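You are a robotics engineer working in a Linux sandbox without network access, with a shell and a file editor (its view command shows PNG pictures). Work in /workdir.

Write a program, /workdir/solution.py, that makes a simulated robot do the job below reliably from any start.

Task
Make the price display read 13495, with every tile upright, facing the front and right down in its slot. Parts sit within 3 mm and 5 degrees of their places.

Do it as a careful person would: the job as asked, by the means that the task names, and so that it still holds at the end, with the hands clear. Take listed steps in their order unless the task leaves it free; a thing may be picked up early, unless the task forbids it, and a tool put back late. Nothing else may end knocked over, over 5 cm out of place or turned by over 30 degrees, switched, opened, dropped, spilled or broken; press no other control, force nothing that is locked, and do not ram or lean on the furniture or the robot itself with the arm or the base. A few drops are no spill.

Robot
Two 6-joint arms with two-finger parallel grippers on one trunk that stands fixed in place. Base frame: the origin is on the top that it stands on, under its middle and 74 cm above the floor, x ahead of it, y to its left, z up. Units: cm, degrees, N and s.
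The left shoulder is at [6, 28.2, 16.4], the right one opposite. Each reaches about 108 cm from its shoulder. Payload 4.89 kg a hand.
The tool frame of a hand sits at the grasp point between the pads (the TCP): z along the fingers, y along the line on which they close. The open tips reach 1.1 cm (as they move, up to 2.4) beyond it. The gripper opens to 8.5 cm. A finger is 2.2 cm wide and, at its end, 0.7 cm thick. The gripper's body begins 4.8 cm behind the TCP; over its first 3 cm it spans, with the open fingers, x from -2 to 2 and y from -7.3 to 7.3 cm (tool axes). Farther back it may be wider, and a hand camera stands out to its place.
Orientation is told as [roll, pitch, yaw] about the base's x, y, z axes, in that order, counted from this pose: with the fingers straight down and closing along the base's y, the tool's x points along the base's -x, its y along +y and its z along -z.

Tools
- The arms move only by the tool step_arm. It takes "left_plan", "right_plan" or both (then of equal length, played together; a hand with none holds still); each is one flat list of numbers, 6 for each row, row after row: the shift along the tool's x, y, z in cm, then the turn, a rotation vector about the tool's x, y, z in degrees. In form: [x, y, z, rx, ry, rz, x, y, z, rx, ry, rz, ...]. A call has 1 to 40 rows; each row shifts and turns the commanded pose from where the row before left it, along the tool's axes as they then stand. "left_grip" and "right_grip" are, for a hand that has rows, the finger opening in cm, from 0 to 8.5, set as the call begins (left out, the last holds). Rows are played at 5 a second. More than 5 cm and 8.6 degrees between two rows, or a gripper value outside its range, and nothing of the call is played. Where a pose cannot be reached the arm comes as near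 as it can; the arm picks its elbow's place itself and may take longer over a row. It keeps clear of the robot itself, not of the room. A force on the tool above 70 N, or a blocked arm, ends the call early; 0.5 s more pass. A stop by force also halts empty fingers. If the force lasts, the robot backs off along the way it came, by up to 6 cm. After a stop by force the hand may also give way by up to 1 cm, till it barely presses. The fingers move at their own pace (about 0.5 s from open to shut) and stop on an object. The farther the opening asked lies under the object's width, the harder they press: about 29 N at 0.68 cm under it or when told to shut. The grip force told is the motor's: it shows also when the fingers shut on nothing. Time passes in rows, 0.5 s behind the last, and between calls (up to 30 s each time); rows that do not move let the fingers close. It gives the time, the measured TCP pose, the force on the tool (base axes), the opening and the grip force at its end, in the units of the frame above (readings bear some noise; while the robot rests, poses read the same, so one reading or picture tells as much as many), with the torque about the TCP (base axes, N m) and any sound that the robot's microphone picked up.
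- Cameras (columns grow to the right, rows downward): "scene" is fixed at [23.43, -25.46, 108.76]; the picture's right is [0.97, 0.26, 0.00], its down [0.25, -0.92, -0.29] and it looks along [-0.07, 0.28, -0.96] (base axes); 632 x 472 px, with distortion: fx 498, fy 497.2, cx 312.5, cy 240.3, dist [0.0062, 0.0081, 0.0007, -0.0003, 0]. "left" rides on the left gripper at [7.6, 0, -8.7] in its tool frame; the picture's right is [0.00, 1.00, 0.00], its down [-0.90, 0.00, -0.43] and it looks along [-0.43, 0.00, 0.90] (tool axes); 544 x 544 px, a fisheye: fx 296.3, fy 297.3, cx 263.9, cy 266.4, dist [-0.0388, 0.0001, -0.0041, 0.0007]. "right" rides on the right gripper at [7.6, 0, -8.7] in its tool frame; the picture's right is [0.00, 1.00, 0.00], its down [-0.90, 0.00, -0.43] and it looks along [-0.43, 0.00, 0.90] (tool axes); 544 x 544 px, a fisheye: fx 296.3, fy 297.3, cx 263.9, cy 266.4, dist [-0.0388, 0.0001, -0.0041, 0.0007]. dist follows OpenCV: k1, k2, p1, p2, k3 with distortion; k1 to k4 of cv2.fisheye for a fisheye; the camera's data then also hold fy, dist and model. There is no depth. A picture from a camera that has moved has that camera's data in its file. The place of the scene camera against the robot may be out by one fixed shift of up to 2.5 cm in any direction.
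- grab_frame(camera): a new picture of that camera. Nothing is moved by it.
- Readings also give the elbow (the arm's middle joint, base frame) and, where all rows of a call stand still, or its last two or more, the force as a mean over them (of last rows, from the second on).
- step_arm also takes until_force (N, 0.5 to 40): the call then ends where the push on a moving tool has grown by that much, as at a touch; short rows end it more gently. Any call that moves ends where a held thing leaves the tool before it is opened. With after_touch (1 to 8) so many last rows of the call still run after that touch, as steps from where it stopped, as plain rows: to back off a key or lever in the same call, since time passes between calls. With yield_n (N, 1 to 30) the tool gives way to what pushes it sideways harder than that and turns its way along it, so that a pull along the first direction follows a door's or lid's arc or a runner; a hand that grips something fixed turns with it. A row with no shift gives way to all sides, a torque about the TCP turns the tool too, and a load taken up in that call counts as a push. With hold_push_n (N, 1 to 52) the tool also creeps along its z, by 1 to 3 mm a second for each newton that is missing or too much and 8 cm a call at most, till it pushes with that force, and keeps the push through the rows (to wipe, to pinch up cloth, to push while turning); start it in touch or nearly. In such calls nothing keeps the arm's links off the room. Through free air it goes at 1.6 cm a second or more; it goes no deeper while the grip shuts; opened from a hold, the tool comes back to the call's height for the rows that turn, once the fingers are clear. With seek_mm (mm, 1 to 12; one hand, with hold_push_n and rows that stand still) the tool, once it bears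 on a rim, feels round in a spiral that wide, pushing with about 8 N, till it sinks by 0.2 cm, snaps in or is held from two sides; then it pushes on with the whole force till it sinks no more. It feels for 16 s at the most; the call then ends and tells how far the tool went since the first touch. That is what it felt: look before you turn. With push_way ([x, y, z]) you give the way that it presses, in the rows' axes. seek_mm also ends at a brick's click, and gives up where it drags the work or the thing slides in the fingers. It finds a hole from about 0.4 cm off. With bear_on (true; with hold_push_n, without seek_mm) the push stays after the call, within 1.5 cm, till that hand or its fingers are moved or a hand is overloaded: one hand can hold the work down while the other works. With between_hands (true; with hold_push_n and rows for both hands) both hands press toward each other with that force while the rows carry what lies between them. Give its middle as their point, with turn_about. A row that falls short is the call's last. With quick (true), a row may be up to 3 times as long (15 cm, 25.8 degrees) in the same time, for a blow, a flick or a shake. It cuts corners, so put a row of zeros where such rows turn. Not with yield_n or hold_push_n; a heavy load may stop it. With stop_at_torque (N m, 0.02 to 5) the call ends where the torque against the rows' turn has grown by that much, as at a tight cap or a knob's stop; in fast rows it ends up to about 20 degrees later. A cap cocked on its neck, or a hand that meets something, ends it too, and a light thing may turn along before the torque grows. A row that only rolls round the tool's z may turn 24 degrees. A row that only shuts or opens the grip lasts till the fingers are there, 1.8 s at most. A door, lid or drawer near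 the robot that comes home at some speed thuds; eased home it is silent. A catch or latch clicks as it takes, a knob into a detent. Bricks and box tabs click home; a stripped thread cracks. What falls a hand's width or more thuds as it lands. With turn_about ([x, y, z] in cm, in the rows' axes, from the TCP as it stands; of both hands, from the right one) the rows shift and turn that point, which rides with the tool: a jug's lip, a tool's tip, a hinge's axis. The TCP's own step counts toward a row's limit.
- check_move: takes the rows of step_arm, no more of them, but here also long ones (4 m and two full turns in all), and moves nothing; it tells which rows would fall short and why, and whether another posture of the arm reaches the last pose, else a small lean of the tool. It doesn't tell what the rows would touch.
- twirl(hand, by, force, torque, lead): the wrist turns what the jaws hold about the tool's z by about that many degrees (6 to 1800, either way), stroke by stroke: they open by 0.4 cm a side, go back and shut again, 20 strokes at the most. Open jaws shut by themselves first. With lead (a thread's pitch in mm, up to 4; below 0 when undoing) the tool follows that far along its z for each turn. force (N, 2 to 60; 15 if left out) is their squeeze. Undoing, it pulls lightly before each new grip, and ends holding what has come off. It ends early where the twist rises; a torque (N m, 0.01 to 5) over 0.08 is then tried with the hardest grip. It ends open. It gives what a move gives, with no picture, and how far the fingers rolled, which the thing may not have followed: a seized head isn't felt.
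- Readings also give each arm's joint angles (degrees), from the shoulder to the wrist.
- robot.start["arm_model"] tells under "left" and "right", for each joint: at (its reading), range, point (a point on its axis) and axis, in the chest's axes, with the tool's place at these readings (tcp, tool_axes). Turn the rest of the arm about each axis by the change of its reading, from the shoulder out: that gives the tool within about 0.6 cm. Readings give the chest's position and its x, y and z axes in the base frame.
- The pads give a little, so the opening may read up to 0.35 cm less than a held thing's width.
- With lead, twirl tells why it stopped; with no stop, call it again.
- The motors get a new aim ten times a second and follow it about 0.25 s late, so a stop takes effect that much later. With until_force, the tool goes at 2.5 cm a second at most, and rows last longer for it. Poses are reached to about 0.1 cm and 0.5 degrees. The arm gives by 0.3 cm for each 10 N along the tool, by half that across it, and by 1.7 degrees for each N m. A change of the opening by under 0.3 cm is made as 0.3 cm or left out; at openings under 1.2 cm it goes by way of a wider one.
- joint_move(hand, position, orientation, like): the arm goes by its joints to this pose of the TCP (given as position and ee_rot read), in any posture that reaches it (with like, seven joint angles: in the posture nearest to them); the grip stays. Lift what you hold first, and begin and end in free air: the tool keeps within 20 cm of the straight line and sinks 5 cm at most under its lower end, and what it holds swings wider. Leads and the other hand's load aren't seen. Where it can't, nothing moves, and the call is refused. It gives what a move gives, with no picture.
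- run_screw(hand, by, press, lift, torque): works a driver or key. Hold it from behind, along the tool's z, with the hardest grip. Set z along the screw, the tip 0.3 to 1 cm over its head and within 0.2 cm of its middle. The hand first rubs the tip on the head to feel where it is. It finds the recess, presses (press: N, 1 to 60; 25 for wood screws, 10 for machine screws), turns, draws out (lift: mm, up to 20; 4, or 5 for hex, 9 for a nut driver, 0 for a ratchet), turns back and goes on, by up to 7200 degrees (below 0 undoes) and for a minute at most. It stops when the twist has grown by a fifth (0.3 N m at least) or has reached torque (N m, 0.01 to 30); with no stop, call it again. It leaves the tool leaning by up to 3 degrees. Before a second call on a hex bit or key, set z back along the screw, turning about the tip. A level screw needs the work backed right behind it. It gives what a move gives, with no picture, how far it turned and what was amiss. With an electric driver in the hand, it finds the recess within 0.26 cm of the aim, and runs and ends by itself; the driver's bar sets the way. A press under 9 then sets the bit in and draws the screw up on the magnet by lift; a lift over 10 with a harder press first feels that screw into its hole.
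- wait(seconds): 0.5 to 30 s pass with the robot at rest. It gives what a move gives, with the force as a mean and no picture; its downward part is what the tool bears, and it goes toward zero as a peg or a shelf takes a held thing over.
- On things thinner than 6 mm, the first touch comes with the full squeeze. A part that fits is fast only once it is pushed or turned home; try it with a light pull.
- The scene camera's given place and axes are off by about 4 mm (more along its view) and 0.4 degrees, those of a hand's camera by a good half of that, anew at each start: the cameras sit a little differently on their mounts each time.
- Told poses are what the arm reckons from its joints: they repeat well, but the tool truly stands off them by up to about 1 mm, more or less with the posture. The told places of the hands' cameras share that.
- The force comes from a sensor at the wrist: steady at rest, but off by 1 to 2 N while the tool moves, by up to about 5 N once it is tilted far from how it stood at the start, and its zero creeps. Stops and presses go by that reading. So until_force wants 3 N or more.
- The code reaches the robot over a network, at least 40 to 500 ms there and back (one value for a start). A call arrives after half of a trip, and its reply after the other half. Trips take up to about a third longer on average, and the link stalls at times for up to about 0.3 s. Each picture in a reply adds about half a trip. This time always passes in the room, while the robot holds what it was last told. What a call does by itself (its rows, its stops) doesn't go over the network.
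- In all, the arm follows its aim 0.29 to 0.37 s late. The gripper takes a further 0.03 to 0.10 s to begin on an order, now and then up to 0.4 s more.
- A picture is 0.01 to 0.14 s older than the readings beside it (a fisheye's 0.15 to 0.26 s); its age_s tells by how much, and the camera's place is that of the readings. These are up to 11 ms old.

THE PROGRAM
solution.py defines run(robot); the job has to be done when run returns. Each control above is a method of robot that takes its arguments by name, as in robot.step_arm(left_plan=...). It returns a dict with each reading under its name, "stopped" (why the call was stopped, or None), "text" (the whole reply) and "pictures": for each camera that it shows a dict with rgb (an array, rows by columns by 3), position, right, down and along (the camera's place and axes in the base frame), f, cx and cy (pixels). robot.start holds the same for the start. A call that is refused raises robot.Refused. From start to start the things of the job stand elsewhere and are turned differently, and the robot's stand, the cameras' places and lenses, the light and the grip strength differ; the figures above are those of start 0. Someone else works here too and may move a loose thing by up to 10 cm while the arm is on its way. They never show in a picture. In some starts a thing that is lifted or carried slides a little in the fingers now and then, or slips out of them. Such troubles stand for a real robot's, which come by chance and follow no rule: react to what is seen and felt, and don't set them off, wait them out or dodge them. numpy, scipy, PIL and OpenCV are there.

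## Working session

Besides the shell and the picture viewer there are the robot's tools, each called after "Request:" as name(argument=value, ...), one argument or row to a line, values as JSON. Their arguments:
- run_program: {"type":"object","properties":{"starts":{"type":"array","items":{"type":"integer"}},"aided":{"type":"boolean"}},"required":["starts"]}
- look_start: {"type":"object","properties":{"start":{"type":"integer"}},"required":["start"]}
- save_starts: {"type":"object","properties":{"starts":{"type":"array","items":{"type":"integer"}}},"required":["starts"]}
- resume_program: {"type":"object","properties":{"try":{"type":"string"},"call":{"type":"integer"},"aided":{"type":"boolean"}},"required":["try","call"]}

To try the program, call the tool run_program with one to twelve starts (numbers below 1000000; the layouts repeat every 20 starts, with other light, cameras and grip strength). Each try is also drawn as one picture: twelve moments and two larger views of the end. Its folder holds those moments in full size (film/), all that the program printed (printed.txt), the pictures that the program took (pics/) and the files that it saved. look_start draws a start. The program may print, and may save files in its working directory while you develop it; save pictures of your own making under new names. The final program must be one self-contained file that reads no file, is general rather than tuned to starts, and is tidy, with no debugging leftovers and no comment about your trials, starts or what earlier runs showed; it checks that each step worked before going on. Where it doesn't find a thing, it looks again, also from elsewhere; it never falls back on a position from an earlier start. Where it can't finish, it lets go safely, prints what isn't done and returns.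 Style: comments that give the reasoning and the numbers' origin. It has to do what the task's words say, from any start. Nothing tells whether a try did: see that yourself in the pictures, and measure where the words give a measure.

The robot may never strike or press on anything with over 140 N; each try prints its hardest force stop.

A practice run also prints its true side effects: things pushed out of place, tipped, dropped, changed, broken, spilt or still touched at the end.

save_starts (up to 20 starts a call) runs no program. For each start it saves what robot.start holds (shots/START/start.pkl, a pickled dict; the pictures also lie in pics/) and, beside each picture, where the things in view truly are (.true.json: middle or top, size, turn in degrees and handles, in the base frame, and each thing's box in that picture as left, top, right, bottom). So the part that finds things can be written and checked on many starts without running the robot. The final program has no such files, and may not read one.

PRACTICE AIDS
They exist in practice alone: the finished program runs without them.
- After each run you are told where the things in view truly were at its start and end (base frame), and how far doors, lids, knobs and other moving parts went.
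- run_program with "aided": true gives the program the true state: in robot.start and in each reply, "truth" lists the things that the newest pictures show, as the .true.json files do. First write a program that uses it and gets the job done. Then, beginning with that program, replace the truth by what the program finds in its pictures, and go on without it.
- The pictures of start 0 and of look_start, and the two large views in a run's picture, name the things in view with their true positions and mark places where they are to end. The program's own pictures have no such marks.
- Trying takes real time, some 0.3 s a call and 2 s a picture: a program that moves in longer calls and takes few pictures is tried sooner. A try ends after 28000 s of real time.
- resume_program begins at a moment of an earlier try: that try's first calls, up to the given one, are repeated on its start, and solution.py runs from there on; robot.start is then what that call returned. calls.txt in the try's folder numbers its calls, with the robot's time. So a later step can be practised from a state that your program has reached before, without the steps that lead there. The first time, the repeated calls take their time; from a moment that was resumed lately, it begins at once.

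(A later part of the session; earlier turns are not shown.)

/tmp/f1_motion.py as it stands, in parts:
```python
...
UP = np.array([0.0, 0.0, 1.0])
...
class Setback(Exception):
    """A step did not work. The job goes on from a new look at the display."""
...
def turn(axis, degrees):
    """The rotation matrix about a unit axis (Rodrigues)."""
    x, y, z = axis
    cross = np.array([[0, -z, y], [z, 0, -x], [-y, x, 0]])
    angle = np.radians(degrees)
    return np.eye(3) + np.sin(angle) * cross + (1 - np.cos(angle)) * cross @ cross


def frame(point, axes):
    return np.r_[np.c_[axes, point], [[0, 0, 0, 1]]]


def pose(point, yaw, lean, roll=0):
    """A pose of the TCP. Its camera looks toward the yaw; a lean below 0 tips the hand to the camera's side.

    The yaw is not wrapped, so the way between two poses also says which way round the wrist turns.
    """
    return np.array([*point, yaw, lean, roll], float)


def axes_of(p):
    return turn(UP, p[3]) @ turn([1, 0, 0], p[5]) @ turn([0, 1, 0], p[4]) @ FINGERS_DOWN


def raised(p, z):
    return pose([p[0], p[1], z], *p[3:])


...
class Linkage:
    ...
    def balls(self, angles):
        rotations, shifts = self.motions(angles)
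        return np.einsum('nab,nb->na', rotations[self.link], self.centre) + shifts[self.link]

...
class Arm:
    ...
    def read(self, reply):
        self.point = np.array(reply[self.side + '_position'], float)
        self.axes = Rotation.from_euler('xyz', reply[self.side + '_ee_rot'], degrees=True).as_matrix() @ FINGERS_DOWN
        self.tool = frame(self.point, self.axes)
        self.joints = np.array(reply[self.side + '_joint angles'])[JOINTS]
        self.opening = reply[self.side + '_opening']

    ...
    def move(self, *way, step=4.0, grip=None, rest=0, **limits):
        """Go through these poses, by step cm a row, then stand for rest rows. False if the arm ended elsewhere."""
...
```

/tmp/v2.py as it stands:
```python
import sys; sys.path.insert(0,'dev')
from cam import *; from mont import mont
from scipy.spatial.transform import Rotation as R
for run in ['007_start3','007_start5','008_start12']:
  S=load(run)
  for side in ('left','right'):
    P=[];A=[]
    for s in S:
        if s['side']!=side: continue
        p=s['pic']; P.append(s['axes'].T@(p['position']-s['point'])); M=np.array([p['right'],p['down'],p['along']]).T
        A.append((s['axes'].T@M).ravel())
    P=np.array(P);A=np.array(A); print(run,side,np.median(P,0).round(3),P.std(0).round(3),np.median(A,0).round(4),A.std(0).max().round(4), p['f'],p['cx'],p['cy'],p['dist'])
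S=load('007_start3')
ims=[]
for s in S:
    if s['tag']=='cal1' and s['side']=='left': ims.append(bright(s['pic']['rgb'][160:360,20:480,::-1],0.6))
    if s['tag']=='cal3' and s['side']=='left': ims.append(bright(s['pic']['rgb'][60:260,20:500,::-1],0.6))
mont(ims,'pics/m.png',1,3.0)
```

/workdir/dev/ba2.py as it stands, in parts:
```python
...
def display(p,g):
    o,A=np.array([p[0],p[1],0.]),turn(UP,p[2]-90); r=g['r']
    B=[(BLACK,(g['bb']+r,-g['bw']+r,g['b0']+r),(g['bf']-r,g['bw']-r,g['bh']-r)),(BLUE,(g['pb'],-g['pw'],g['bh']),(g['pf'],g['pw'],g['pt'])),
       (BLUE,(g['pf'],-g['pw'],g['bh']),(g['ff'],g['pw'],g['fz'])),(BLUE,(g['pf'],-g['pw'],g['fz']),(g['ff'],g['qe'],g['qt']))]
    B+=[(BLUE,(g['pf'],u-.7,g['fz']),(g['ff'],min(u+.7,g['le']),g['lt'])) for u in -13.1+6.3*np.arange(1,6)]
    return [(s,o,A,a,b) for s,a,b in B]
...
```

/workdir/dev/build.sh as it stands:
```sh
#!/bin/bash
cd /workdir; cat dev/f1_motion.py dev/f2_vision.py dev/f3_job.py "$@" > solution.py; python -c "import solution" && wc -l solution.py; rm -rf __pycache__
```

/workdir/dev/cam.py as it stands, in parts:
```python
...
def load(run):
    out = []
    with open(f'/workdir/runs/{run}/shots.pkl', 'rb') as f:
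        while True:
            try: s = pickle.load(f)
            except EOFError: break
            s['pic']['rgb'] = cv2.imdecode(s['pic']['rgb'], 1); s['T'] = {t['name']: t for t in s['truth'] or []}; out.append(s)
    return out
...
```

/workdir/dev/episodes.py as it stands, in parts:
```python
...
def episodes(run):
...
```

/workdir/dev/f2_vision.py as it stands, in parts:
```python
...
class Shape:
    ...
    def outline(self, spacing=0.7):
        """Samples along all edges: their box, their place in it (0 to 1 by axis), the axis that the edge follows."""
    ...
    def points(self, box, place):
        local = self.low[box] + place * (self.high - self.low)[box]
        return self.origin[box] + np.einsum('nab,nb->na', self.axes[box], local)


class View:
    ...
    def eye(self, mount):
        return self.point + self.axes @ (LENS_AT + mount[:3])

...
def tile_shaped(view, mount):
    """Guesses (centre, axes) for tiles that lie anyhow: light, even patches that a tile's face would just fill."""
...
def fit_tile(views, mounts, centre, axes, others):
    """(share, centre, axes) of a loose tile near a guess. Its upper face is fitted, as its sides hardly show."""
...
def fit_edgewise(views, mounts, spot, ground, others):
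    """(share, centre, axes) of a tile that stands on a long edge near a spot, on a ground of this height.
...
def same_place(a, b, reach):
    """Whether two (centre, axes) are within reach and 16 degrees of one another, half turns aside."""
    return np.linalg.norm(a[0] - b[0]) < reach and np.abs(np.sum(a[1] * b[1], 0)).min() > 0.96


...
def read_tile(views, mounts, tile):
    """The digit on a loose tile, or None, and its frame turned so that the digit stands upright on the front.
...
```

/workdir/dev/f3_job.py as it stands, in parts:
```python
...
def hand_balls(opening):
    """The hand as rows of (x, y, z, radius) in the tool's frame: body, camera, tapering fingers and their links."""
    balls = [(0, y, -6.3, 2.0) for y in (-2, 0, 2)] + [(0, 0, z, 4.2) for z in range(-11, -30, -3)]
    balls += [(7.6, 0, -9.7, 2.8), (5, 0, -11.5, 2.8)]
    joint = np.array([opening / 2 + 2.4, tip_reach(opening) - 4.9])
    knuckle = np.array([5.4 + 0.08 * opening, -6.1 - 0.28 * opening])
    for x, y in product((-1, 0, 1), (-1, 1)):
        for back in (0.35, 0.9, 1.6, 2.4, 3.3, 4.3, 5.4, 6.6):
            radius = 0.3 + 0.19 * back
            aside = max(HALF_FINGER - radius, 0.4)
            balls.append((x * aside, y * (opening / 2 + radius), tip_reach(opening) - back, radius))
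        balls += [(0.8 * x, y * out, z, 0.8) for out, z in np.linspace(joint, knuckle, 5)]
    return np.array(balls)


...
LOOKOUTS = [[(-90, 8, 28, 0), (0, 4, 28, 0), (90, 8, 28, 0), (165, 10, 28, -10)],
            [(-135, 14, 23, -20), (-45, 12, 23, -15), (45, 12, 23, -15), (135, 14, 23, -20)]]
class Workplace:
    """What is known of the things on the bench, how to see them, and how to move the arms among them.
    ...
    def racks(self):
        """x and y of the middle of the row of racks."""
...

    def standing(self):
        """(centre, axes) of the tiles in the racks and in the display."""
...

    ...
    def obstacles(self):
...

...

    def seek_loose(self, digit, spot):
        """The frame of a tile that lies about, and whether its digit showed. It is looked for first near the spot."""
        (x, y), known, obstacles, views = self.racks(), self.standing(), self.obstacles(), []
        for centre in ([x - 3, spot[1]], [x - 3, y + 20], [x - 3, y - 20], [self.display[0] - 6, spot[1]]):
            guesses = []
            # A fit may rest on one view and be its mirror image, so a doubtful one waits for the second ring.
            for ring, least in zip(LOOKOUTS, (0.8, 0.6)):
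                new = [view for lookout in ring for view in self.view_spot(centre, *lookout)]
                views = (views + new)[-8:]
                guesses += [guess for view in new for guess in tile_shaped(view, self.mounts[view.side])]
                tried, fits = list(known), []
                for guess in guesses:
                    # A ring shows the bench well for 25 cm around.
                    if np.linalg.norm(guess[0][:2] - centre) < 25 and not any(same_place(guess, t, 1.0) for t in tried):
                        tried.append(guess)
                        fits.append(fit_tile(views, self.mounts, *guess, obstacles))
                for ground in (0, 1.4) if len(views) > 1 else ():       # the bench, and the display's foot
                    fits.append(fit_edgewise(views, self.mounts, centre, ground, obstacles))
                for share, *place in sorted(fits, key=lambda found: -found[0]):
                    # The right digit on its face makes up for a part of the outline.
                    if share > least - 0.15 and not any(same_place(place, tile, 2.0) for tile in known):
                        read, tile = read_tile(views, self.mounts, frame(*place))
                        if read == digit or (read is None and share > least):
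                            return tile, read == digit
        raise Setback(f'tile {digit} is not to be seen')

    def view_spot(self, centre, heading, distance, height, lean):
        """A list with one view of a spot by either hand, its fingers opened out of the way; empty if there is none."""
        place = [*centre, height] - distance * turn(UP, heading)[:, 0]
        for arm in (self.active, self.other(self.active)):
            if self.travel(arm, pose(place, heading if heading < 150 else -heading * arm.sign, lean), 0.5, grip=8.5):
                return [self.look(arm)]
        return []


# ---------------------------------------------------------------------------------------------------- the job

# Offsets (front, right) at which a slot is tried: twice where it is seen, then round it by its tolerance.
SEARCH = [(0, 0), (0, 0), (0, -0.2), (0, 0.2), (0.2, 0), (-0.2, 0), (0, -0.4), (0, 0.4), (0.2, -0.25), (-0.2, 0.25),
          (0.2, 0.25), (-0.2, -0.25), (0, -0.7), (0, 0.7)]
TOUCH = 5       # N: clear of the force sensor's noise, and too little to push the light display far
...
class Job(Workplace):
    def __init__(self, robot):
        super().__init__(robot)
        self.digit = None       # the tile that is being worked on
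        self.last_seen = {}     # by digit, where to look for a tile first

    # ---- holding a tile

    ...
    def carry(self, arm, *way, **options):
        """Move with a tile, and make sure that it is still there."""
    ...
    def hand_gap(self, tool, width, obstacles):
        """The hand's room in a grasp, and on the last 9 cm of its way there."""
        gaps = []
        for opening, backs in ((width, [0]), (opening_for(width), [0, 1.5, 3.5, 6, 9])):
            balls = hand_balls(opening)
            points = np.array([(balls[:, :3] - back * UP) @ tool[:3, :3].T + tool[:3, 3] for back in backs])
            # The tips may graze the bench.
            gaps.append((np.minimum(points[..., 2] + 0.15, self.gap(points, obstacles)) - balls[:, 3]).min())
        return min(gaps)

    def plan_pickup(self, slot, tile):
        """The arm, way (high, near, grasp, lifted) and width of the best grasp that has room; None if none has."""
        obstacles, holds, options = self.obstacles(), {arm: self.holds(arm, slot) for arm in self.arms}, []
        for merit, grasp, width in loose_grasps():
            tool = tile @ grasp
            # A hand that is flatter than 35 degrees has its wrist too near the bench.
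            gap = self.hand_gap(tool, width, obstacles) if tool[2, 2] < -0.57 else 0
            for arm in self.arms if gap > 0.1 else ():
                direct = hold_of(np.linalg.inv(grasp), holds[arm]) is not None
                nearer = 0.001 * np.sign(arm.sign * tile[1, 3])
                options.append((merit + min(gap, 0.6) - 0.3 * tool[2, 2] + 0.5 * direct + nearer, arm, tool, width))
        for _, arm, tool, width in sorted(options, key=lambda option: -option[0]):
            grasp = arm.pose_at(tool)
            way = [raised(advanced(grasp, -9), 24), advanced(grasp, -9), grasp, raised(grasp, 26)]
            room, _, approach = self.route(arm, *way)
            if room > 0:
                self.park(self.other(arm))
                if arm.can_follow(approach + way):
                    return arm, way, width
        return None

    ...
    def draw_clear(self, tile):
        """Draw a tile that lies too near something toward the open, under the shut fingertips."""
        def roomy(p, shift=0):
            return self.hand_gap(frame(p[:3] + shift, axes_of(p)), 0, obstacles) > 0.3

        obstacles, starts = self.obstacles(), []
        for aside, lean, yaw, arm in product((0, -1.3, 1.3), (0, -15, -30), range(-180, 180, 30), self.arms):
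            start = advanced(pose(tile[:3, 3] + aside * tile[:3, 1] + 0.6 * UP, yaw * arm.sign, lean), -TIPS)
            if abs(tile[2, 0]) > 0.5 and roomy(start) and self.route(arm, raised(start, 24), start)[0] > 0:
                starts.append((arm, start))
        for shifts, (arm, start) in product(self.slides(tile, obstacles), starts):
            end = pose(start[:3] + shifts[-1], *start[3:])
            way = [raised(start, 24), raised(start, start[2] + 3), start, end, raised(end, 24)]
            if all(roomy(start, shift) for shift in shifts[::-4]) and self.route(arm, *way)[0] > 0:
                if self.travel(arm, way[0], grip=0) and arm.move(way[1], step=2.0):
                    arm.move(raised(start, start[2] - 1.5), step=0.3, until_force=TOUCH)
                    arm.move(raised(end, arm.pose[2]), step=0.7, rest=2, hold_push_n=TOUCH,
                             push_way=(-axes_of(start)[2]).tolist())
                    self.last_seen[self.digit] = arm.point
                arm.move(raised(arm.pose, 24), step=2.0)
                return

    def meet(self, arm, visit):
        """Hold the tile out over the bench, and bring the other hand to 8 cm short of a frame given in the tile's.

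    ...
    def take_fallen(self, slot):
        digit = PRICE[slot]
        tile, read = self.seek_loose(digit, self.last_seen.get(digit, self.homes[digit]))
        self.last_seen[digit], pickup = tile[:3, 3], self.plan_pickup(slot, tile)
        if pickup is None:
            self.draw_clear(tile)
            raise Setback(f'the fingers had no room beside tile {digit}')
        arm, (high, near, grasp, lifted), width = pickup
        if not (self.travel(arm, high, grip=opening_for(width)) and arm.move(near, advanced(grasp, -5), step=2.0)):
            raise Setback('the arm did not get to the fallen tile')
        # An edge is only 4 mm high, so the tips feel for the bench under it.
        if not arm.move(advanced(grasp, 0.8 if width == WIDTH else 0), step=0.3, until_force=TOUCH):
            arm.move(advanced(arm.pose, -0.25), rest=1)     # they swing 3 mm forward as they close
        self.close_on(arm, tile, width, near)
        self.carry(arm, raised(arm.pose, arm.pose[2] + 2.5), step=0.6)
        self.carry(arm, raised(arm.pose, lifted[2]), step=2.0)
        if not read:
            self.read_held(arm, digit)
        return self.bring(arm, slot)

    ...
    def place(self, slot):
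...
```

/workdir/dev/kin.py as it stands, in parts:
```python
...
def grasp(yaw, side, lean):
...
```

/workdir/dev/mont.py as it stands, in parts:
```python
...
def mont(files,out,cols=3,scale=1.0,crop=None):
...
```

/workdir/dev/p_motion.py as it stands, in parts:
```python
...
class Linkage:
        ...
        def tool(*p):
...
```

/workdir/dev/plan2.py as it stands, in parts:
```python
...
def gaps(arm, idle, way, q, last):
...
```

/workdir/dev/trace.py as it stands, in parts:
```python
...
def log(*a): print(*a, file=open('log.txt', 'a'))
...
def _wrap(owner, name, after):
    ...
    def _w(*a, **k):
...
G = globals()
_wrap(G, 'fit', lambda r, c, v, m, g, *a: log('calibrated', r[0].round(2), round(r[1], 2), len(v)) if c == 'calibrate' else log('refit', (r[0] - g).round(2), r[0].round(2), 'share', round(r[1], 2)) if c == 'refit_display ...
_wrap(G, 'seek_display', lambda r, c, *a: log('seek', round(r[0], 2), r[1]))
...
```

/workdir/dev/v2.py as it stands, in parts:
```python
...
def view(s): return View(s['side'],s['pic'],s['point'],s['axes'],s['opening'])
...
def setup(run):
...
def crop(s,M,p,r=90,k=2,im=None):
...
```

View /workdir/pics/m.png

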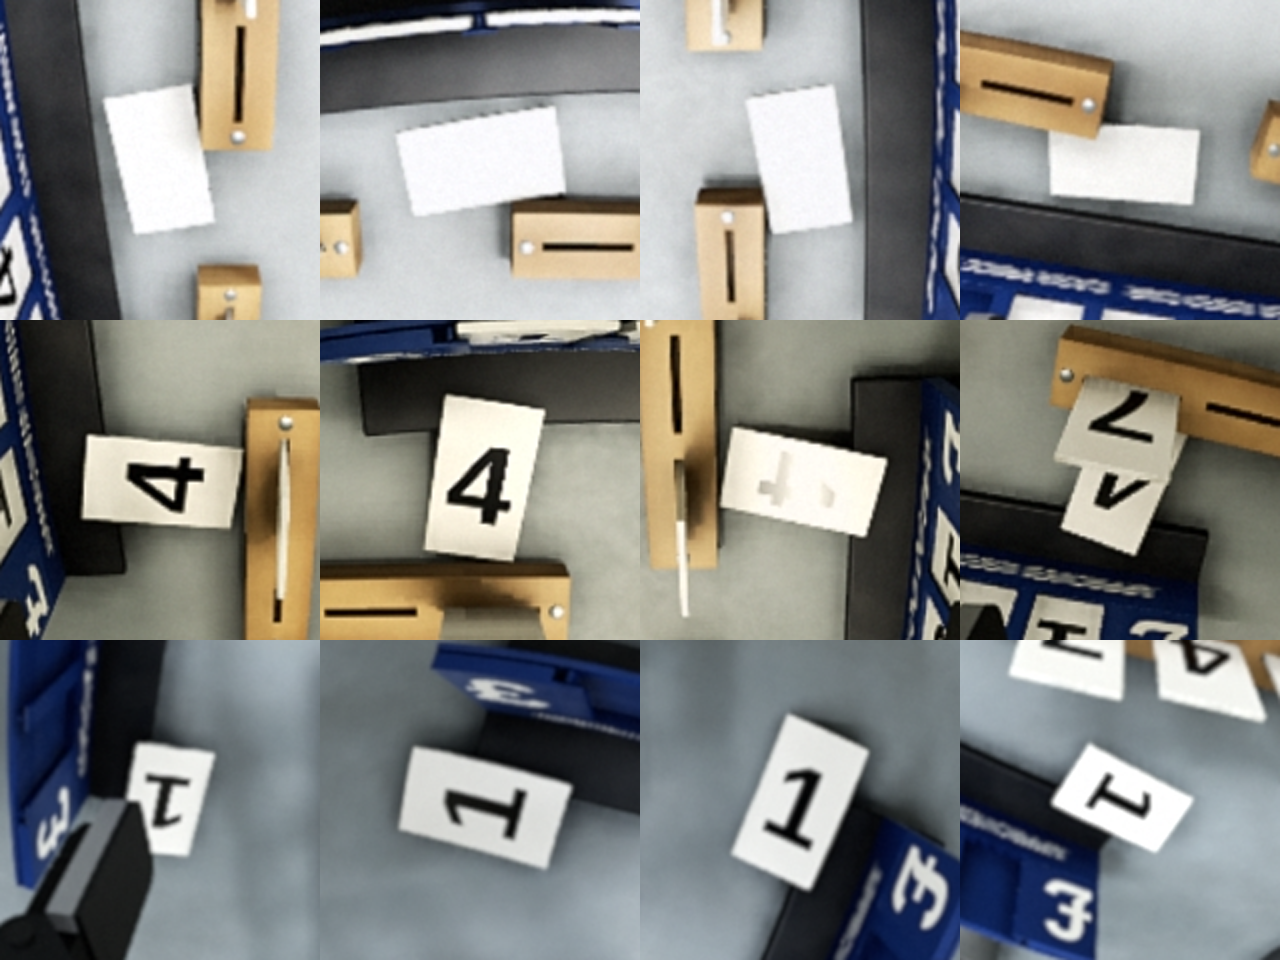

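```bash
cd /workdir/dev; python - <<'EOF'
s=open('f3_job.py').read()
def rep(a,b):
    global s
    assert s.count(a)==1,(s.count(a),a); s=s.replace(a,b)
rep("""    balls += [(7.6, 0, -9.7, 2.8), (5, 0, -11.5, 2.8)]
""","""    balls += [(*turn(UP, around) @ [3, 0, -9.4], 1.4) for around in range(0, 360, 30)]
    balls += [(7.6, 0, -9.7, 2.8), (5, 0, -11.5, 2.8)]
""")
rep("""            # The tips may graze the bench.
            gaps.append((np.minimum(points[..., 2] + 0.15, self.gap(points, obstacles)) - balls[:, 3]).min())
""","""            # The tips may graze the bench, and the balls miss the fingers' corners by 2 mm.
            gaps.append((np.minimum(points[..., 2] + 0.15, self.gap(points, obstacles) - 0.2) - balls[:, 3]).min())
""")
rep("axes_of(p)), 0, obstacles) > 0.3","axes_of(p)), 0, obstacles) > 0.1")
rep("""        self.last_seen = {}     # by digit, where to look for a tile first
""","""        self.last_seen = {}     # by digit, where to look for a tile first
        self.missed = []        # the tool's frames in which a fallen tile was not caught
""")
rep("""            tool = tile @ grasp
            # A hand that is flatter than 35 degrees has its wrist too near the bench.
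            gap = self.hand_gap(tool, width, obstacles) if tool[2, 2] < -0.57 else 0
""","""            tool = tile @ grasp
            tried = any(np.all(np.abs(tool - missed) < [0.2, 0.2, 0.2, 1]) for missed in self.missed)
            # A hand that is flatter than 35 degrees has its wrist too near the bench.
            gap = self.hand_gap(tool, width, obstacles) if tool[2, 2] < -0.57 and not tried else 0
""")
rep('''        """Draw a tile that lies too near something toward the open, under the shut fingertips."""''',
    '''        """Draw a lying tile toward the open, under the shut fingertips. False if there is no way to."""''')
rep("""                arm.move(raised(arm.pose, 24), step=2.0)
                return

""","""                arm.move(raised(arm.pose, 24), step=2.0)
                return True
        return False

""")
rep("""        if pickup is None:
            self.draw_clear(tile)
            raise Setback(f'the fingers had no room beside tile {digit}')
        arm, (high, near, grasp, lifted), width = pickup
""","""        # What has failed is not just repeated: the tile is drawn into the open, or else gripped in another way.
        drawn = (pickup is None or self.missed) and self.draw_clear(tile)
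        if drawn or pickup is None:
            self.missed = []
            raise Setback(f'the fingers had no room beside tile {digit}')
        arm, (high, near, grasp, lifted), width = pickup
        self.missed.append(frame(grasp[:3], axes_of(grasp)))
""")
rep("""        self.carry(arm, raised(arm.pose, arm.pose[2] + 2.5), step=0.6)
""","""        self.carry(arm, raised(arm.pose, arm.pose[2] + 2.5), step=0.6)
        self.missed = []
""")
open('f3_job.py','w').write(s)
EOF
cat t_plan.py; cat t_seek.py; cat mkresume.py | head -30
```

```text
from v2 import *
from multiprocessing import Pool
E=pickle.load(open('/workdir/dev/episodes.pkl','rb')); F=pickle.load(open('/workdir/dev/found.pkl','rb'))
class Fake:
    Refused=KeyError
    def __init__(s,n): s.start=pickle.load(open(f'/workdir/shots/{n%20}/start.pkl','rb'))
def job(i):
    run,st,shots,loose=E[i]; j=Job(Fake(int(run.split('start')[1]))); j.__dict__.update(st); j.moves=[]
    for d in list(loose):
        if d not in PRICE: j.racked.add(d); del loose[d]
    for a in j.arms:
        def mv(*way,a=a,**k):
            j.moves.append((a.side,way[-1].round(1),k)); a.joints=a.linkage.solve(way[-1],a.joints) if 0 else j.clearance(a,list(way))[1]; a.pose=way[-1]; a.point=way[-1][:3]; return True
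        a.move=mv; a.can_follow=lambda w:True; a.pose=a.parked; a.joints=a.parked_joints
    j.digit=list(loose)[-1]
    return j
def one(i):
    if F[i] is None: return f'{i} -'
    j=job(i); t0=time.time(); p=j.plan_pickup(PRICE.index(j.digit),F[i]); t1=time.time()-t0
    if p: return f'{i} P{p[2]} {t1:.0f}s'
    j.draw_clear(F[i]); m=[m for m in j.moves if m[1][2]<20]
    return f'\n{i} {E[i][0]} NO ROOM c {F[i][:3,3].round(1)} n {F[i][:3,0].round(2)} disp {j.display} {t1:.0f}s draw {time.time()-t0-t1:.0f}s {[(s[0],p[:5].tolist()) for s,p,k in m[1:]]}\n'
if __name__=='__main__':
    print(*Pool(2).map(one,list(map(int,sys.argv[1:])) or range(len(E))),sep='; ')
from v2 import *
from multiprocessing import Pool
E=pickle.load(open('/workdir/dev/episodes.pkl','rb'))
def one(i):
    run,st,shots,loose=E[i]
    j=Job.__new__(Job); j.__dict__.update(st)
    V=[view(s) for s in shots]; spot=np.mean([v.point[:2] for v in V[:4]],0); it=iter(V); n=[0]
    for d,t in list(loose.items()):
        if d not in PRICE: j.racked.add(d); del loose[d]
    def vs(*a):
        n[0]+=1
        if n[0]>8: raise Setback('no')
        return [v for v in [next(it,None)] if v]
    j.view_spot=vs; d=list(loose)[-1]; t0=time.time()
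    try: tile,read=j.seek_loose(d,spot)
    except Setback: return f'{i} {run} NOT SEEN {len(V)}',None
    err=min((tile[:3,3]-t['centre'] for t in loose.values()),key=np.linalg.norm)
    return f'{i} {run} {n[0]}/{len(V)} read {read} err {err.round(1)} {time.time()-t0:.1f}s'+(' BAD' if np.linalg.norm(err)>.5 else ''),tile
if __name__=='__main__':
    R=Pool(2).map(one,range(len(E)))
    for r in R: print(r[0])
    pickle.dump([r[1] for r in R],open('/workdir/dev/found.pkl','wb'))
"""mkresume.py RUN LOGLINE DIGIT : hook to resume after that log line (a move), with DIGIT lost"""
from v2 import *
from episodes import names
run,line,digit=sys.argv[1],int(sys.argv[2]),int(sys.argv[3]); n=int(run.split('start')[1])
L=open(f'/workdir/runs/{run}/log.txt').read().split('\n')
mv=[l for l in L[:line+1] if l.startswith('move')][-1]; t=float(re.search(r' t (\S+)',mv)[1])
call=[c.split()[0] for c in open(f'/workdir/runs/{run}/calls.txt') if abs(float(c.split()[1])-t)<.06 and 'step' in c][0]
S,disp,M=setup(run); T={}
for s in S[:12]: T.update(s['T'])
homes={d:T[f'digit {k} tile']['centre'] for d,k in names.items() if f'digit {k} tile' in T}
poses={}
for l in L[:line+1]:
    if l.startswith('move'): poses[l.split()[1]]=num(l[l.index('['):l.index(']')]).tolist()
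model=pickle.load(open(f'/workdir/shots/{n%20}/start.pkl','rb'))['arm_model']
model={k:{a:np.array(b).tolist() for a,b in v.items()} for k,v in model.items() if k in HANDS}
open('/workdir/dev/e_resume.py','w').write(f'''
_run=run
def run(robot):
    robot.start['arm_model']={model}
    job=Job(robot)
    for arm in job.arms: arm.pose=np.array({poses}[arm.side]); arm.aim=arm.pose[:3],axes_of(arm.pose)
    job.active=min(job.arms,key=lambda a:a.pose[2])
    job.display=np.array({disp.tolist()}); job.mounts={{k:np.array(v) for k,v in { {k:v.tolist() for k,v in M.items()} }.items()}}
    log('calibrated', np.r_[job.display,job.mounts['left'],job.mounts['right']],1,0)
    job.homes={{k:np.array(v) for k,v in {homes}.items()}}
    job.read_display(); job.racked=set(job.homes)-{{PRICE[s] for s in job.heights}}-{{{digit}}}
    job.last_seen[{digit}]=np.array({poses}[job.active.side][:3]); slot=PRICE.index({digit})
    for _ in range(6):
        job.attempt(job.place,slot); job.read_display()
        if slot in job.heights: print('Done'); break
```

```bash
cd /workdir/dev; sed -i "s/^    log('calibrated', np.r_/    job.mount_doubt=1e-4; log('calibrated', np.r_/" mkresume.py; python - <<'EOF'
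s=open('trace.py').read()
a=s.index("_wrap(G, 'fit', "); b=s.index("\n",a)
s=s[:a]+"""_fits = []
_wrap(G, 'fit', lambda r, c, v, m, g, *a: _fits.append((r[1], r[0], g, len(v))) if c == 'refit_display' else None)
def _refitted(r, c, *a, **k):
    share, x, g, n = max(_fits, key=lambda f: f[0]); _fits.clear()
    log('calibrated', x.round(2), round(share, 2), n) if c == 'calibrate' else log('refit', (x - g)[:3].round(2), x[:3].round(2), 'share', round(share, 2))
_wrap(Workplace, 'refit_display', _refitted)"""+s[b:]
open('trace.py','w').write(s)
EOF
export OMP_NUM_THREADS=1; time python t_plan.py 2>&1 | cut -c1-330; cat > t_look.py <<'EOF'
from v2 import *
S,D,M=setup('020_start53'); idx=[i for i,s in enumerate(S) if s['tag']=='lost']; print(len(idx),D)
t=[t for s in S[idx[5]:] for t in s['truth'] if 'three' in t['name']][0]; print(t); p=t['centre']
mont([crop(S[i],M,p,r=80,k=2) for i in idx[4:12]+idx[-4:]],4) if 0 else cv2.imwrite('../pics/m.png',np.vstack([np.hstack([crop(S[i],M,p,r=80,k=2) for i in sel]) for sel in (idx[4:8],idx[8:12],idx[-4:])]))
EOF
python t_look.py
```

```text
0 P5.7 1s; 
1 013_start1 NO ROOM c [33.1  8.3  1. ] n [-0.15 -0.03 -0.99] disp [23.63  7.03 91.27] 1s draw 3s [('l', [33.1, 8.3, 2.5, -120.0, 0.0]), ('l', [42.7, 10.9, 2.5, -120.0, 0.0])]
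; 2 P5.7 1s; 
3 013_start10 NO ROOM c [23.7 43.6  0.2] n [ 0. -0. -1.] disp [17.17  8.1  95.71] 1s draw 14s [('r', [23.5, 43.0, 1.4, 150.0, -30.0]), ('r', [21.3, 44.3, 1.4, 150.0, -30.0])]
; 4 P0.4 1s; 5 P5.7 1s; 6 P5.7 1s; 7 P0.4 1s; 8 P5.7 1s; 9 P5.7 1s; 10 P0.4 1s; 11 P5.7 1s; 12 P5.7 1s; 
13 013_start9 NO ROOM c [21.3 -5.7  1.6] n [0. 0. 1.] disp [15.34  7.05 94.39] 1s draw 2s [('l', [22.6, -5.7, 3.1, -180.0, 0.0]), ('l', [22.6, -17.7, 3.1, -180.0, 0.0])]
; 14 P5.7 1s; 
15 013_start9 NO ROOM c [21.3 -5.7  1.5] n [0.01 0.01 1.  ] disp [15.34  7.05 94.39] 1s draw 2s [('l', [22.6, -5.7, 3.0, -180.0, 0.0]), ('l', [22.6, -17.7, 3.0, -180.0, 0.0])]
; 16 P0.4 1s; 17 P5.7 1s; 18 P0.4 1s; 19 P5.7 2s; 20 P5.7 2s; 21 P5.7 1s; 22 P5.7 1s; 23 -; 
24 014_start16 NO ROOM c [37.3 25.4  1.1] n [-0.04 -0.17 -0.98] disp [30.9   4.4  83.47] 1s draw 3s [('l', [37.3, 26.6, 2.3, -90.0, -30.0]), ('l', [35.3, 34.3, 2.3, -90.0, -30.0])]
; 25 P0.4 1s; 26 P0.4 1s; 27 P0.4 1s; 28 P5.7 2s; 29 P5.7 1s; 30 P5.7 1s; 31 P0.4 1s; 32 P0.4 1s; 33 P5.7 1s; 34 P5.7 1s; 
35 014_start9 NO ROOM c [ 20.4 -11.7   2.2] n [ 0.16 -0.02 -0.99] disp [15.34  7.03 94.36] 3s draw 3s [('r', [20.8, -12.2, 3.6, 120.0, -15.0]), ('r', [21.2, -18.2, 3.6, 120.0, -15.0])]
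; 36 P5.7 1s; 37 P5.7 1s; 
38 016_start41 NO ROOM c [30.9 20.3  2. ] n [ 0.64  0.01 -0.77] disp [23.6   6.96 91.32] 1s draw 2s [('l', [31.9, 20.4, 4.3, -150.0, 0.0]), ('l', [32.1, 11.4, 4.3, -150.0, 0.0])]
; 39 P5.7 1s; 40 P0.4 1s; 41 P0.4 1s; 42 P5.7 1s; 
43 016_start45 NO ROOM c [36.  15.6  2.3] n [ 0.71 -0.   -0.7 ] disp [24.43 -1.2  77.04] 1s draw 1s [('l', [35.1, 15.6, 2.9, -180.0, 0.0]), ('l', [35.1, 1.1, 2.9, -180.0, 0.0])]
; 44 P5.7 1s; 45 P5.7 1s; 46 P5.7 1s; 47 P5.7 1s; 48 P0.4 1s; 49 P0.4 1s; 50 P0.4 1s; 51 P0.4 1s; 52 P0.4 1s; 53 P0.4 1s; 54 P5.7 1s; 55 P5.7 1s; 56 P5.7 1s; 57 P0.4 1s; 58 P0.4 1s; 59 P5.7 1s; 60 P5.7 1s; 61 P5.7 1s; 62 P5.7 1s; 63 P5.7 1s; 
64 011_start13 NO ROOM c [ 16.4 -30.8   0.2] n [ 0.  0. -1.] disp [13.22 -3.41 87.85] 10s draw 11s []
; 
65 011_start15 NO ROOM c [28.3 -5.9  1.3] n [-0.37 -0.04 -0.93] disp [22.51  6.27 83.36] 1s draw 2s [('l', [28.3, -5.9, 2.8, -180.0, 0.0]), ('l', [26.6, -20.3, 2.8, -180.0, 0.0])]
; 66 P5.7 1s; 67 P5.7 1s; 68 P0.4 1s; 69 P5.7 1s; 
70 011_start18 NO ROOM c [39.3 22.5  1.6] n [ 0.48  0.   -0.88] disp [28.02  5.65 79.72] 1s draw 2s [('l', [39.3, 22.5, 3.1, 150.0, 0.0]), ('l', [39.3, 48.0, 3.1, 150.0, 0.0])]
; 71 P5.7 1s; 72 P5.7 1s; 73 P5.7 1s; 74 P5.7 1s
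56 [13.24 -3.41 87.93]
{'name': 'digit three tile', 'centre': [18.3, 14.8, 3.7], 'size': [5.7, 0.4, 10.0], 'yaw': 90.0, 'tilt': 43, 'foot_top_z': [-0.1, 7.5]}
real	1m7.573s
user	1m51.802s
sys	0m0.532s
```

View /workdir/pics/m.png

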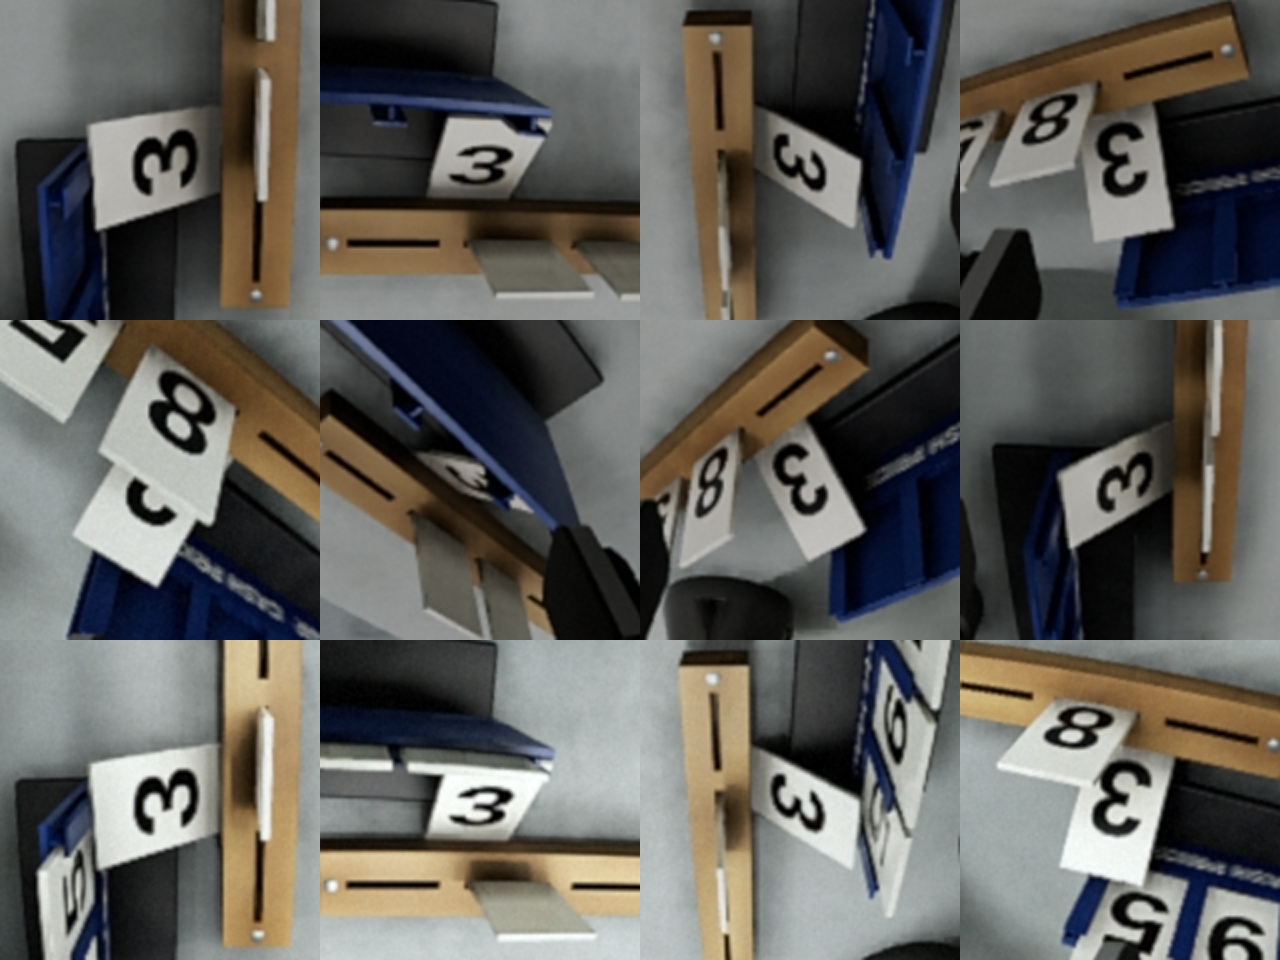

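```bash
cd /workdir/dev; cat > t_53.py <<'EOF'
from v2 import *
S,D,M=setup('020_start53'); idx=[i for i,s in enumerate(S) if s['tag']=='lost']
w=Workplace.__new__(Workplace); w.display=D; w.mounts=M
w.homes={1:[23.8,9.7,5.8],3:[24.2,32.2,5.8],4:[24.2,-17.3,5.8],9:[24.2,-32.3,5.8],5:[23.8,24.7,5.8],2:[24.2,-24.8,5.8],7:[23.8,-9.7,5.8],8:[23.8,17.2,5.8]}; w.homes={k:np.array(v) for k,v in w.homes.items()}
w.racked=set(w.homes)-{1,3}; w.heights={0:0}; ob=w.obstacles(); p=np.array([18.3,14.8,3.7])
for blk in range(1,5):
    V=[view(S[i]) for i in idx[4*blk:4*blk+4]]
    print('block',blk,[v.point.round().tolist() for v in V])
    for k,v in enumerate(V):
        G=[g for g in tile_shaped(v,M[v.side]) if np.linalg.norm(g[0]-p)<5]
        for g in G:
            f=fit_tile(V,M,*g,ob); print(' ',k,(g[0]-p).round(1),g[1][:,0].round(2),'->',round(f[0],2),(f[1]-p).round(1),read_tile(V,M,frame(*f[1:]))[0])
EOF
python t_53.py
```

```text
block 1 [[21.0, 15.0, 28.0], [17.0, 7.0, 28.0], [21.0, -1.0, 28.0], [31.0, 4.0, 28.0]]
  0 [-2.2 -0.4  0.2] [-0.99 -0.12 -0.12] -> 0 [-1.9 -0.4 -0.8] None
  0 [-1.3 -0.2  0.4] [-0.92 -0.24 -0.31] -> 0 [-1.  -0.1 -0. ] None
  0 [-1.5 -0.2 -1.2] [ 0.16 -0.89 -0.43] -> 0 [-1.4 -0.2 -1.4] None
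  0 [-1.4 -0.8 -0.8] [-0.29  0.63 -0.72] -> 0 [-1.4 -0.4 -1.6] None
  0 [-0.9 -0.1  0.5] [-0.9  -0.12 -0.41] -> 0 [-0.8 -0.2 -0.3] 3
  1 [-1.4  0.3  0.3] [ 0.98  0.19 -0.01] -> 0 [-1.4  0.1  1.1] None
  1 [-1.2 -0.1  2.1] [-0.85 -0.04 -0.53] -> 0.48 [-1.2 -0.1  1.7] None
  2 [-1.  -1.6  3. ] [0.49 0.87 0.09] -> 0.38 [-1.3 -1.4  2.6] None
  3 [-4.8  1.2  0. ] [ 0.55  0.09 -0.83] -> 0.23 [-4.5  1.3 -0. ] None
  3 [-3.4  0.8  0.3] [-0.97  0.04  0.23] -> 0 [-3.4  1.  -0.5] None
  3 [-3.3  0.6  1.1] [ 0.5   0.24 -0.83] -> 0.28 [-3.   0.8  1. ] None
block 2 [[31.0, 16.0, 23.0], [13.0, -2.0, 23.0], [31.0, -3.0, 23.0], [21.0, 28.0, 28.0]]
  0 [-3.9 -0.4  1.6] [ 0.48 -0.03 -0.88] -> 0.28 [-4.2 -0.4  1.2] None
  3 [-1.8 -1.8 -0.7] [-0.66  0.32 -0.68] -> 0.21 [-2.7 -2.1 -0.6] None
block 3 [[17.0, 20.0, 28.0], [21.0, 12.0, 28.0], [31.0, 17.0, 28.0], [31.0, 30.0, 23.0]]
  1 [-1.  -0.   1.7] [-0.93 -0.04 -0.36] -> 0 [-0.7 -0.1 -0.3] 3
  1 [-0.8  0.   1.3] [-0.91  0.   -0.42] -> 0 [-0.8 -0.1 -0.4] 3
  1 [-1.2  0.8  0.2] [-0.43 -0.56 -0.7 ] -> 0 [-1.4  0.7 -0.2] None
  2 [-2.5 -0.   1.9] [-0.94 -0.07  0.34] -> 0.29 [-2.9 -0.1  1.7] None
  2 [-2.8 -0.   2.1] [ 0.54  0.08 -0.84] -> 0.23 [-2.8  0.   2. ] None
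  3 [ 1.2 -3.1 -0.6] [ 0.67 -0.28 -0.69] -> 0.2 [ 1.1 -3.7 -0.8] None
  3 [ 1.6 -2.7 -0.6] [-0.95 -0.11  0.29] -> 0 [ 1.7 -2.6 -1.5] None
  3 [ 2.4 -2.   0.3] [-0.97  0.23 -0.13] -> 0.38 [ 2.6 -0.6 -0. ] None
block 4 [[13.0, 11.0, 23.0], [31.0, 10.0, 23.0], [21.0, -12.0, 28.0], [17.0, -20.0, 28.0]]
  1 [-3.9  0.9  0.9] [-0.9  -0.05  0.44] -> 0.37 [-3.7  0.8  0.8] None
  1 [-3.5  0.8  0.7] [-0.92  0.09  0.39] -> 0 [-3.   0.7  0.6] None
  1 [-3.8  0.8  1.1] [ 0.43  0.18 -0.89] -> 0.33 [-4.2  1.1  0.6] None
  1 [-1.2  0.4  0.1] [-0.98  0.15 -0.15] -> 0 [-1.2  0.4  0. ] None
  1 [-1.7  0.3  0.6] [ 0.05  0.39 -0.92] -> 0.32 [-1.8  0.5  0.8] None
  1 [-0.5  0.2  0. ] [-0.9   0.22 -0.37] -> 0 [-0.3  0.1 -0.1] 3
  1 [-1.   0.2  0.4] [-0.16  0.4  -0.9 ] -> 0.42 [-0.4  0.2  0.3] 3
```

```bash
cd /workdir/dev; cat >> t_53.py <<'EOF'
print('---- restarts')
for blk in (1,3,4):
    V=[view(S[i]) for i in idx[4*blk:4*blk+4]]
    for k,v in enumerate(V):
        for g in [g for g in tile_shaped(v,M[v.side]) if np.linalg.norm(g[0]-p)<5]:
            f=fit_tile(V,M,*g,ob); t0=time.time(); rd,T=read_tile(V,M,frame(*f[1:])); t1=time.time()-t0
            if rd!=3: continue
            f2=fit_tile(V,M,*f[1:],ob); f3=fit_tile(V,M,*f2[1:],ob)
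            R=[fit_tile(V,M,T[:3,3],T[:3,:3]@turn(ax,a),ob) for ax in ([0,1,0],[0,0,1]) for a in (-20,20)]
            print(blk,k,'again',round(f2[0],2),round(f3[0],2),'tilts',[(round(r[0],2),round(np.linalg.norm(r[1]-p),1)) for r in R],'%.2f'%t1)
EOF
python t_53.py | sed -n '/restarts/,$p' | sed 's/np.float64//g'
```

```text
---- restarts
1 0 again 0 0 tilts [(0, (0.9)), (0, (0.9)), (0, (0.9)), (0, (1.3))] 0.03
3 1 again 0 0 tilts [((0.86), (0.1)), (0, (1.3)), (0, (0.8)), (0, (0.9))] 0.03
3 1 again 0 0 tilts [((0.86), (0.1)), (0, (1.2)), (0, (0.9)), (0, (0.9))] 0.03
4 1 again 0 0 tilts [((0.81), (0.1)), (0, (0.8)), ((0.48), (0.2)), (0, (0.5))] 0.02
4 1 again 0.41 0.69 tilts [((0.39), (1.2)), ((0.84), (0.1)), ((0.49), (0.3)), ((0.83), (0.1))] 0.03
```

```bash
cd /workdir/dev; python - <<'EOF'
s=open('f3_job.py').read()
a=s.index("    def seek_loose(self"); b=s.index("    def view_spot(self")
new='''    def seek_loose(self, digit, spot):
        """The frame of a tile that lies about, and whether its digit showed. It is looked for first near the spot."""
        (x, y), known, obstacles, views = self.racks(), self.standing(), self.obstacles(), []
        for centre in ([x - 3, spot[1]], [x - 3, y + 20], [x - 3, y - 20], [self.display[0] - 6, spot[1]]):
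            guesses = []
            # A fit may rest on one view and be its mirror image, so a doubtful one waits for the second ring.
            for ring, least in zip(LOOKOUTS, (0.8, 0.6)):
                new = [view for lookout in ring for view in self.view_spot(centre, *lookout)]
                views = (views + new)[-8:]
                guesses += [guess for view in new for guess in tile_shaped(view, self.mounts[view.side])]
                tried, fits = list(known), []
                for guess in guesses:
                    # A ring shows the bench well for 25 cm around.
                    if np.linalg.norm(guess[0][:2] - centre) < 25 and not any(same_place(guess, t, 1.0) for t in tried):
                        tried.append(guess)
                        fits.append(fit_tile(views, self.mounts, *guess, obstacles))
                for ground in (0, 1.4) if len(views) > 1 else ():       # the bench, and the display's foot
                    fits.append(fit_edgewise(views, self.mounts, centre, ground, obstacles))
                found = self.choose_loose(digit, views, fits, least)
                if found:
                    return found
        raise Setback(f'tile {digit} is not to be seen')

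    def choose_loose(self, digit, views, fits, least):
        """Of these fits, the best that is the tile or shows a blank back, as seek_loose gives it; else None."""
        for share, *place in sorted(fits, key=lambda fitted: -fitted[0]):
            read, tile = read_tile(views, self.mounts, frame(*place))
            if read == digit and share < least - 0.15:
                # It is there, but a part of it is hidden, so that its slope was misjudged.
                slopes = [place[1] @ turn(axis, by) for axis, by in product(np.eye(3)[1:], (-30, -15, 15, 30))]
                share, *place = max((fit_tile(views, self.mounts, place[0], axes, self.obstacles()) for axes in slopes),
                                    key=lambda fitted: fitted[0])
                read, tile = read_tile(views, self.mounts, frame(*place))
            # The right digit on its face makes up for a part of the outline.
            if read in (digit, None) and share > least - 0.15 * (read == digit):
                if not any(same_place(place, known, 2.0) for known in self.standing()):
                    return tile, read == digit
        return None

'''
s=s[:a]+new+s[b:]
open('f3_job.py','w').write(s)
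EOF
cat episodes.py; python - <<'EOF'
import pickle
E=pickle.load(open('/workdir/dev/episodes.pkl','rb')); print(len(E),sum(len(e[2])>0 for e in E))
EOF
```

```text
from v2 import *
import glob
names={1:'one',3:'three',4:'four',9:'nine',5:'five',2:'two',7:'seven',8:'eight'}
def episodes(run):
    S,disp,M=setup(run); T={}; homes={}; out=[]; cur=[]
    for s in S+[dict(tag='end',T={})]:
        if s['tag']=='lost': cur.append(s); T.update(s['T']); continue
        if cur:
            j=Job.__new__(Job); j.mounts=M; j.display=np.array([*T['price display']['centre'][:2],disp[2]]); j.display=disp if np.linalg.norm(j.display-disp)<.3 else j.display
            j.homes=dict(homes); j.racked=set(); j.heights={}; loose={}
            for d,n in names.items():
                t=T.get(f'digit {n} tile')
                if t is None or d not in homes: continue
                c=np.array(t['centre'])
                if np.linalg.norm(c-homes[d])<.3: j.racked.add(d)
                elif abs(c[2]-10)<.3: j.heights[PRICE.index(d)]=0
                else: loose[d]=t
            out.append((j,cur,loose)); cur=[]
        T.update(s['T'])
        for d,n in names.items():
            if d not in homes and f'digit {n} tile' in T: homes[d]=np.array(T[f'digit {n} tile']['centre'])
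    return out
if __name__=='__main__':
    E=[]
    for d in sorted(glob.glob('/workdir/runs/01[346]_start*')):
        run=d.split('/')[-1]; last=None
        for j,shots,loose in episodes(run):
            key=str({k:np.round(t['centre']).tolist() for k,t in loose.items()})
            if key!=last and loose:
                for s in shots: s.pop('truth',None)
                E.append((run,dict(j.__dict__),shots[:8],loose)); print(len(E)-1,run,len(shots),[(k,t['centre'],t.get('tilt'),t.get('foot_top_z')) for k,t in loose.items()])
            last=key
    pickle.dump(E,open('/workdir/dev/episodes.pkl','wb'))
75 48
```

```bash
cd /workdir/dev; export OMP_NUM_THREADS=1; sed -i 's/map(one,range(len(E)))/map(one,[i for i in range(len(E)) if E[i][2]])/' t_seek.py; python t_seek.py | grep "NOT\|BAD"; cp found.pkl found48.pkl; cp found75.pkl found.pkl; python - <<'EOF'
import pickle,numpy as np
a=pickle.load(open('found48.pkl','rb')); b=pickle.load(open('found75.pkl','rb'))
print(len(a),[(i,None if x is None else x[:3,3].round(1),None if y is None else y[:3,3].round(1)) for i,(x,y) in enumerate(zip(a[:48],b)) if (x is None)!=(y is None) or (x is not None and np.abs(x-y).max()>.2)])
EOF
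E=2 python t_plan.py | cut -c1-250; python mkresume.py 020_start51 90 4; cd ..; dev/build.sh dev/trace.py dev/e_resume.py; sed -n 88,92p runs/020_start51/log.txt | cut -c1-150
```

```text
0 013_start1 8/4 read False err [-2.2 -0.2  2.2] 10.7s BAD
16 014_start10 4/8 read True err [0.1 0.2 0.5] 7.6s BAD
20 014_start11 8/4 read False err [-14.1  11.6   4.5] 11.2s BAD
23 014_start12 NOT SEEN 4
48 [(16, array([29.1, 20.6,  7. ]), array([28.9, 20.5,  6.5]))]
0 P5.7 1s; 1 P5.7 1s; 2 P5.7 1s; 
3 020_start49 NO ROOM c [23.5 14.3  0.2] n [ 0.  0. -1.] disp [15.31  7.08 94.39] 1s draw 2s [('l', [23.5, 14.3, 1.7, -180.0, 0.0]), ('l', [24.2, 11.9, 1.7, -180.0, 0.0])]
; 
4 020_start49 NO ROOM c [24.3 10.9  0.2] n [ 0. -0. -1.] disp [15.31  7.08 94.39] 1s draw 3s [('l', [24.3, 10.9, 1.7, -180.0, 0.0]), ('l', [24.3, 13.4, 1.7, -180.0, 0.0])]
; 
5 020_start49 NO ROOM c [24.3 13.1  0.2] n [ 0.  0. -1.] disp [15.31  7.08 94.39] 1s draw 3s [('l', [24.3, 13.1, 1.7, -180.0, 0.0]), ('l', [24.9, 10.7, 1.7, -180.0, 0.0])]
; 6 -; 
7 020_start50 NO ROOM c [10.3 -6.2  0.9] n [ 0.17  0.02 -0.98] disp [17.2   8.1  95.79] 3s draw 8s [('r', [10.3, -6.2, 2.4, 120.0, 0.0]), ('r', [5.8, -6.2, 2.4, 120.0, 0.0])]
; 8 P5.7 1s; 9 P5.7 1s; 10 P5.7 0s; 11 P0.4 1s; 12 -; 13 P5.7 1s; 14 P5.7 1s
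020_start51 call 92
1494 solution.py
move right _dropping [ 31.09   9.94  27.14 -87.72   0.73   0.  ] -> [31.1   9.93 27.14] [0.1, 0.9, -87.8] F [-0.4, 0.3, -0.5] op 0.0 t 258.4   
move right let_go [ 31.09   9.94  27.14 -87.72   0.73   0.  ] -> [31.16  9.91 27.13] [0.1, 0.9, -87.8] F [-0.6, 0.2, -0.4] op 2.0 t 259.8   
move right let_go [ 31.09   9.94  27.14 -87.72   0.73   0.  ] -> [31.16  9.92 27.13] [-0.2, 0.5, -87.8] F [-0.7, -0.2, -0.3] op 2.0 t 260.9   
SETBACK the tile slipped out of the fingers
move right face_display [ 41.98  17.71  24.   172.   -40.     0.  ] -> [41.98 17.7  24.05] [-0.1, -40.0, 172.3] F [0.4, -0.6, -0.5] op 2.0 t 268.9   
```

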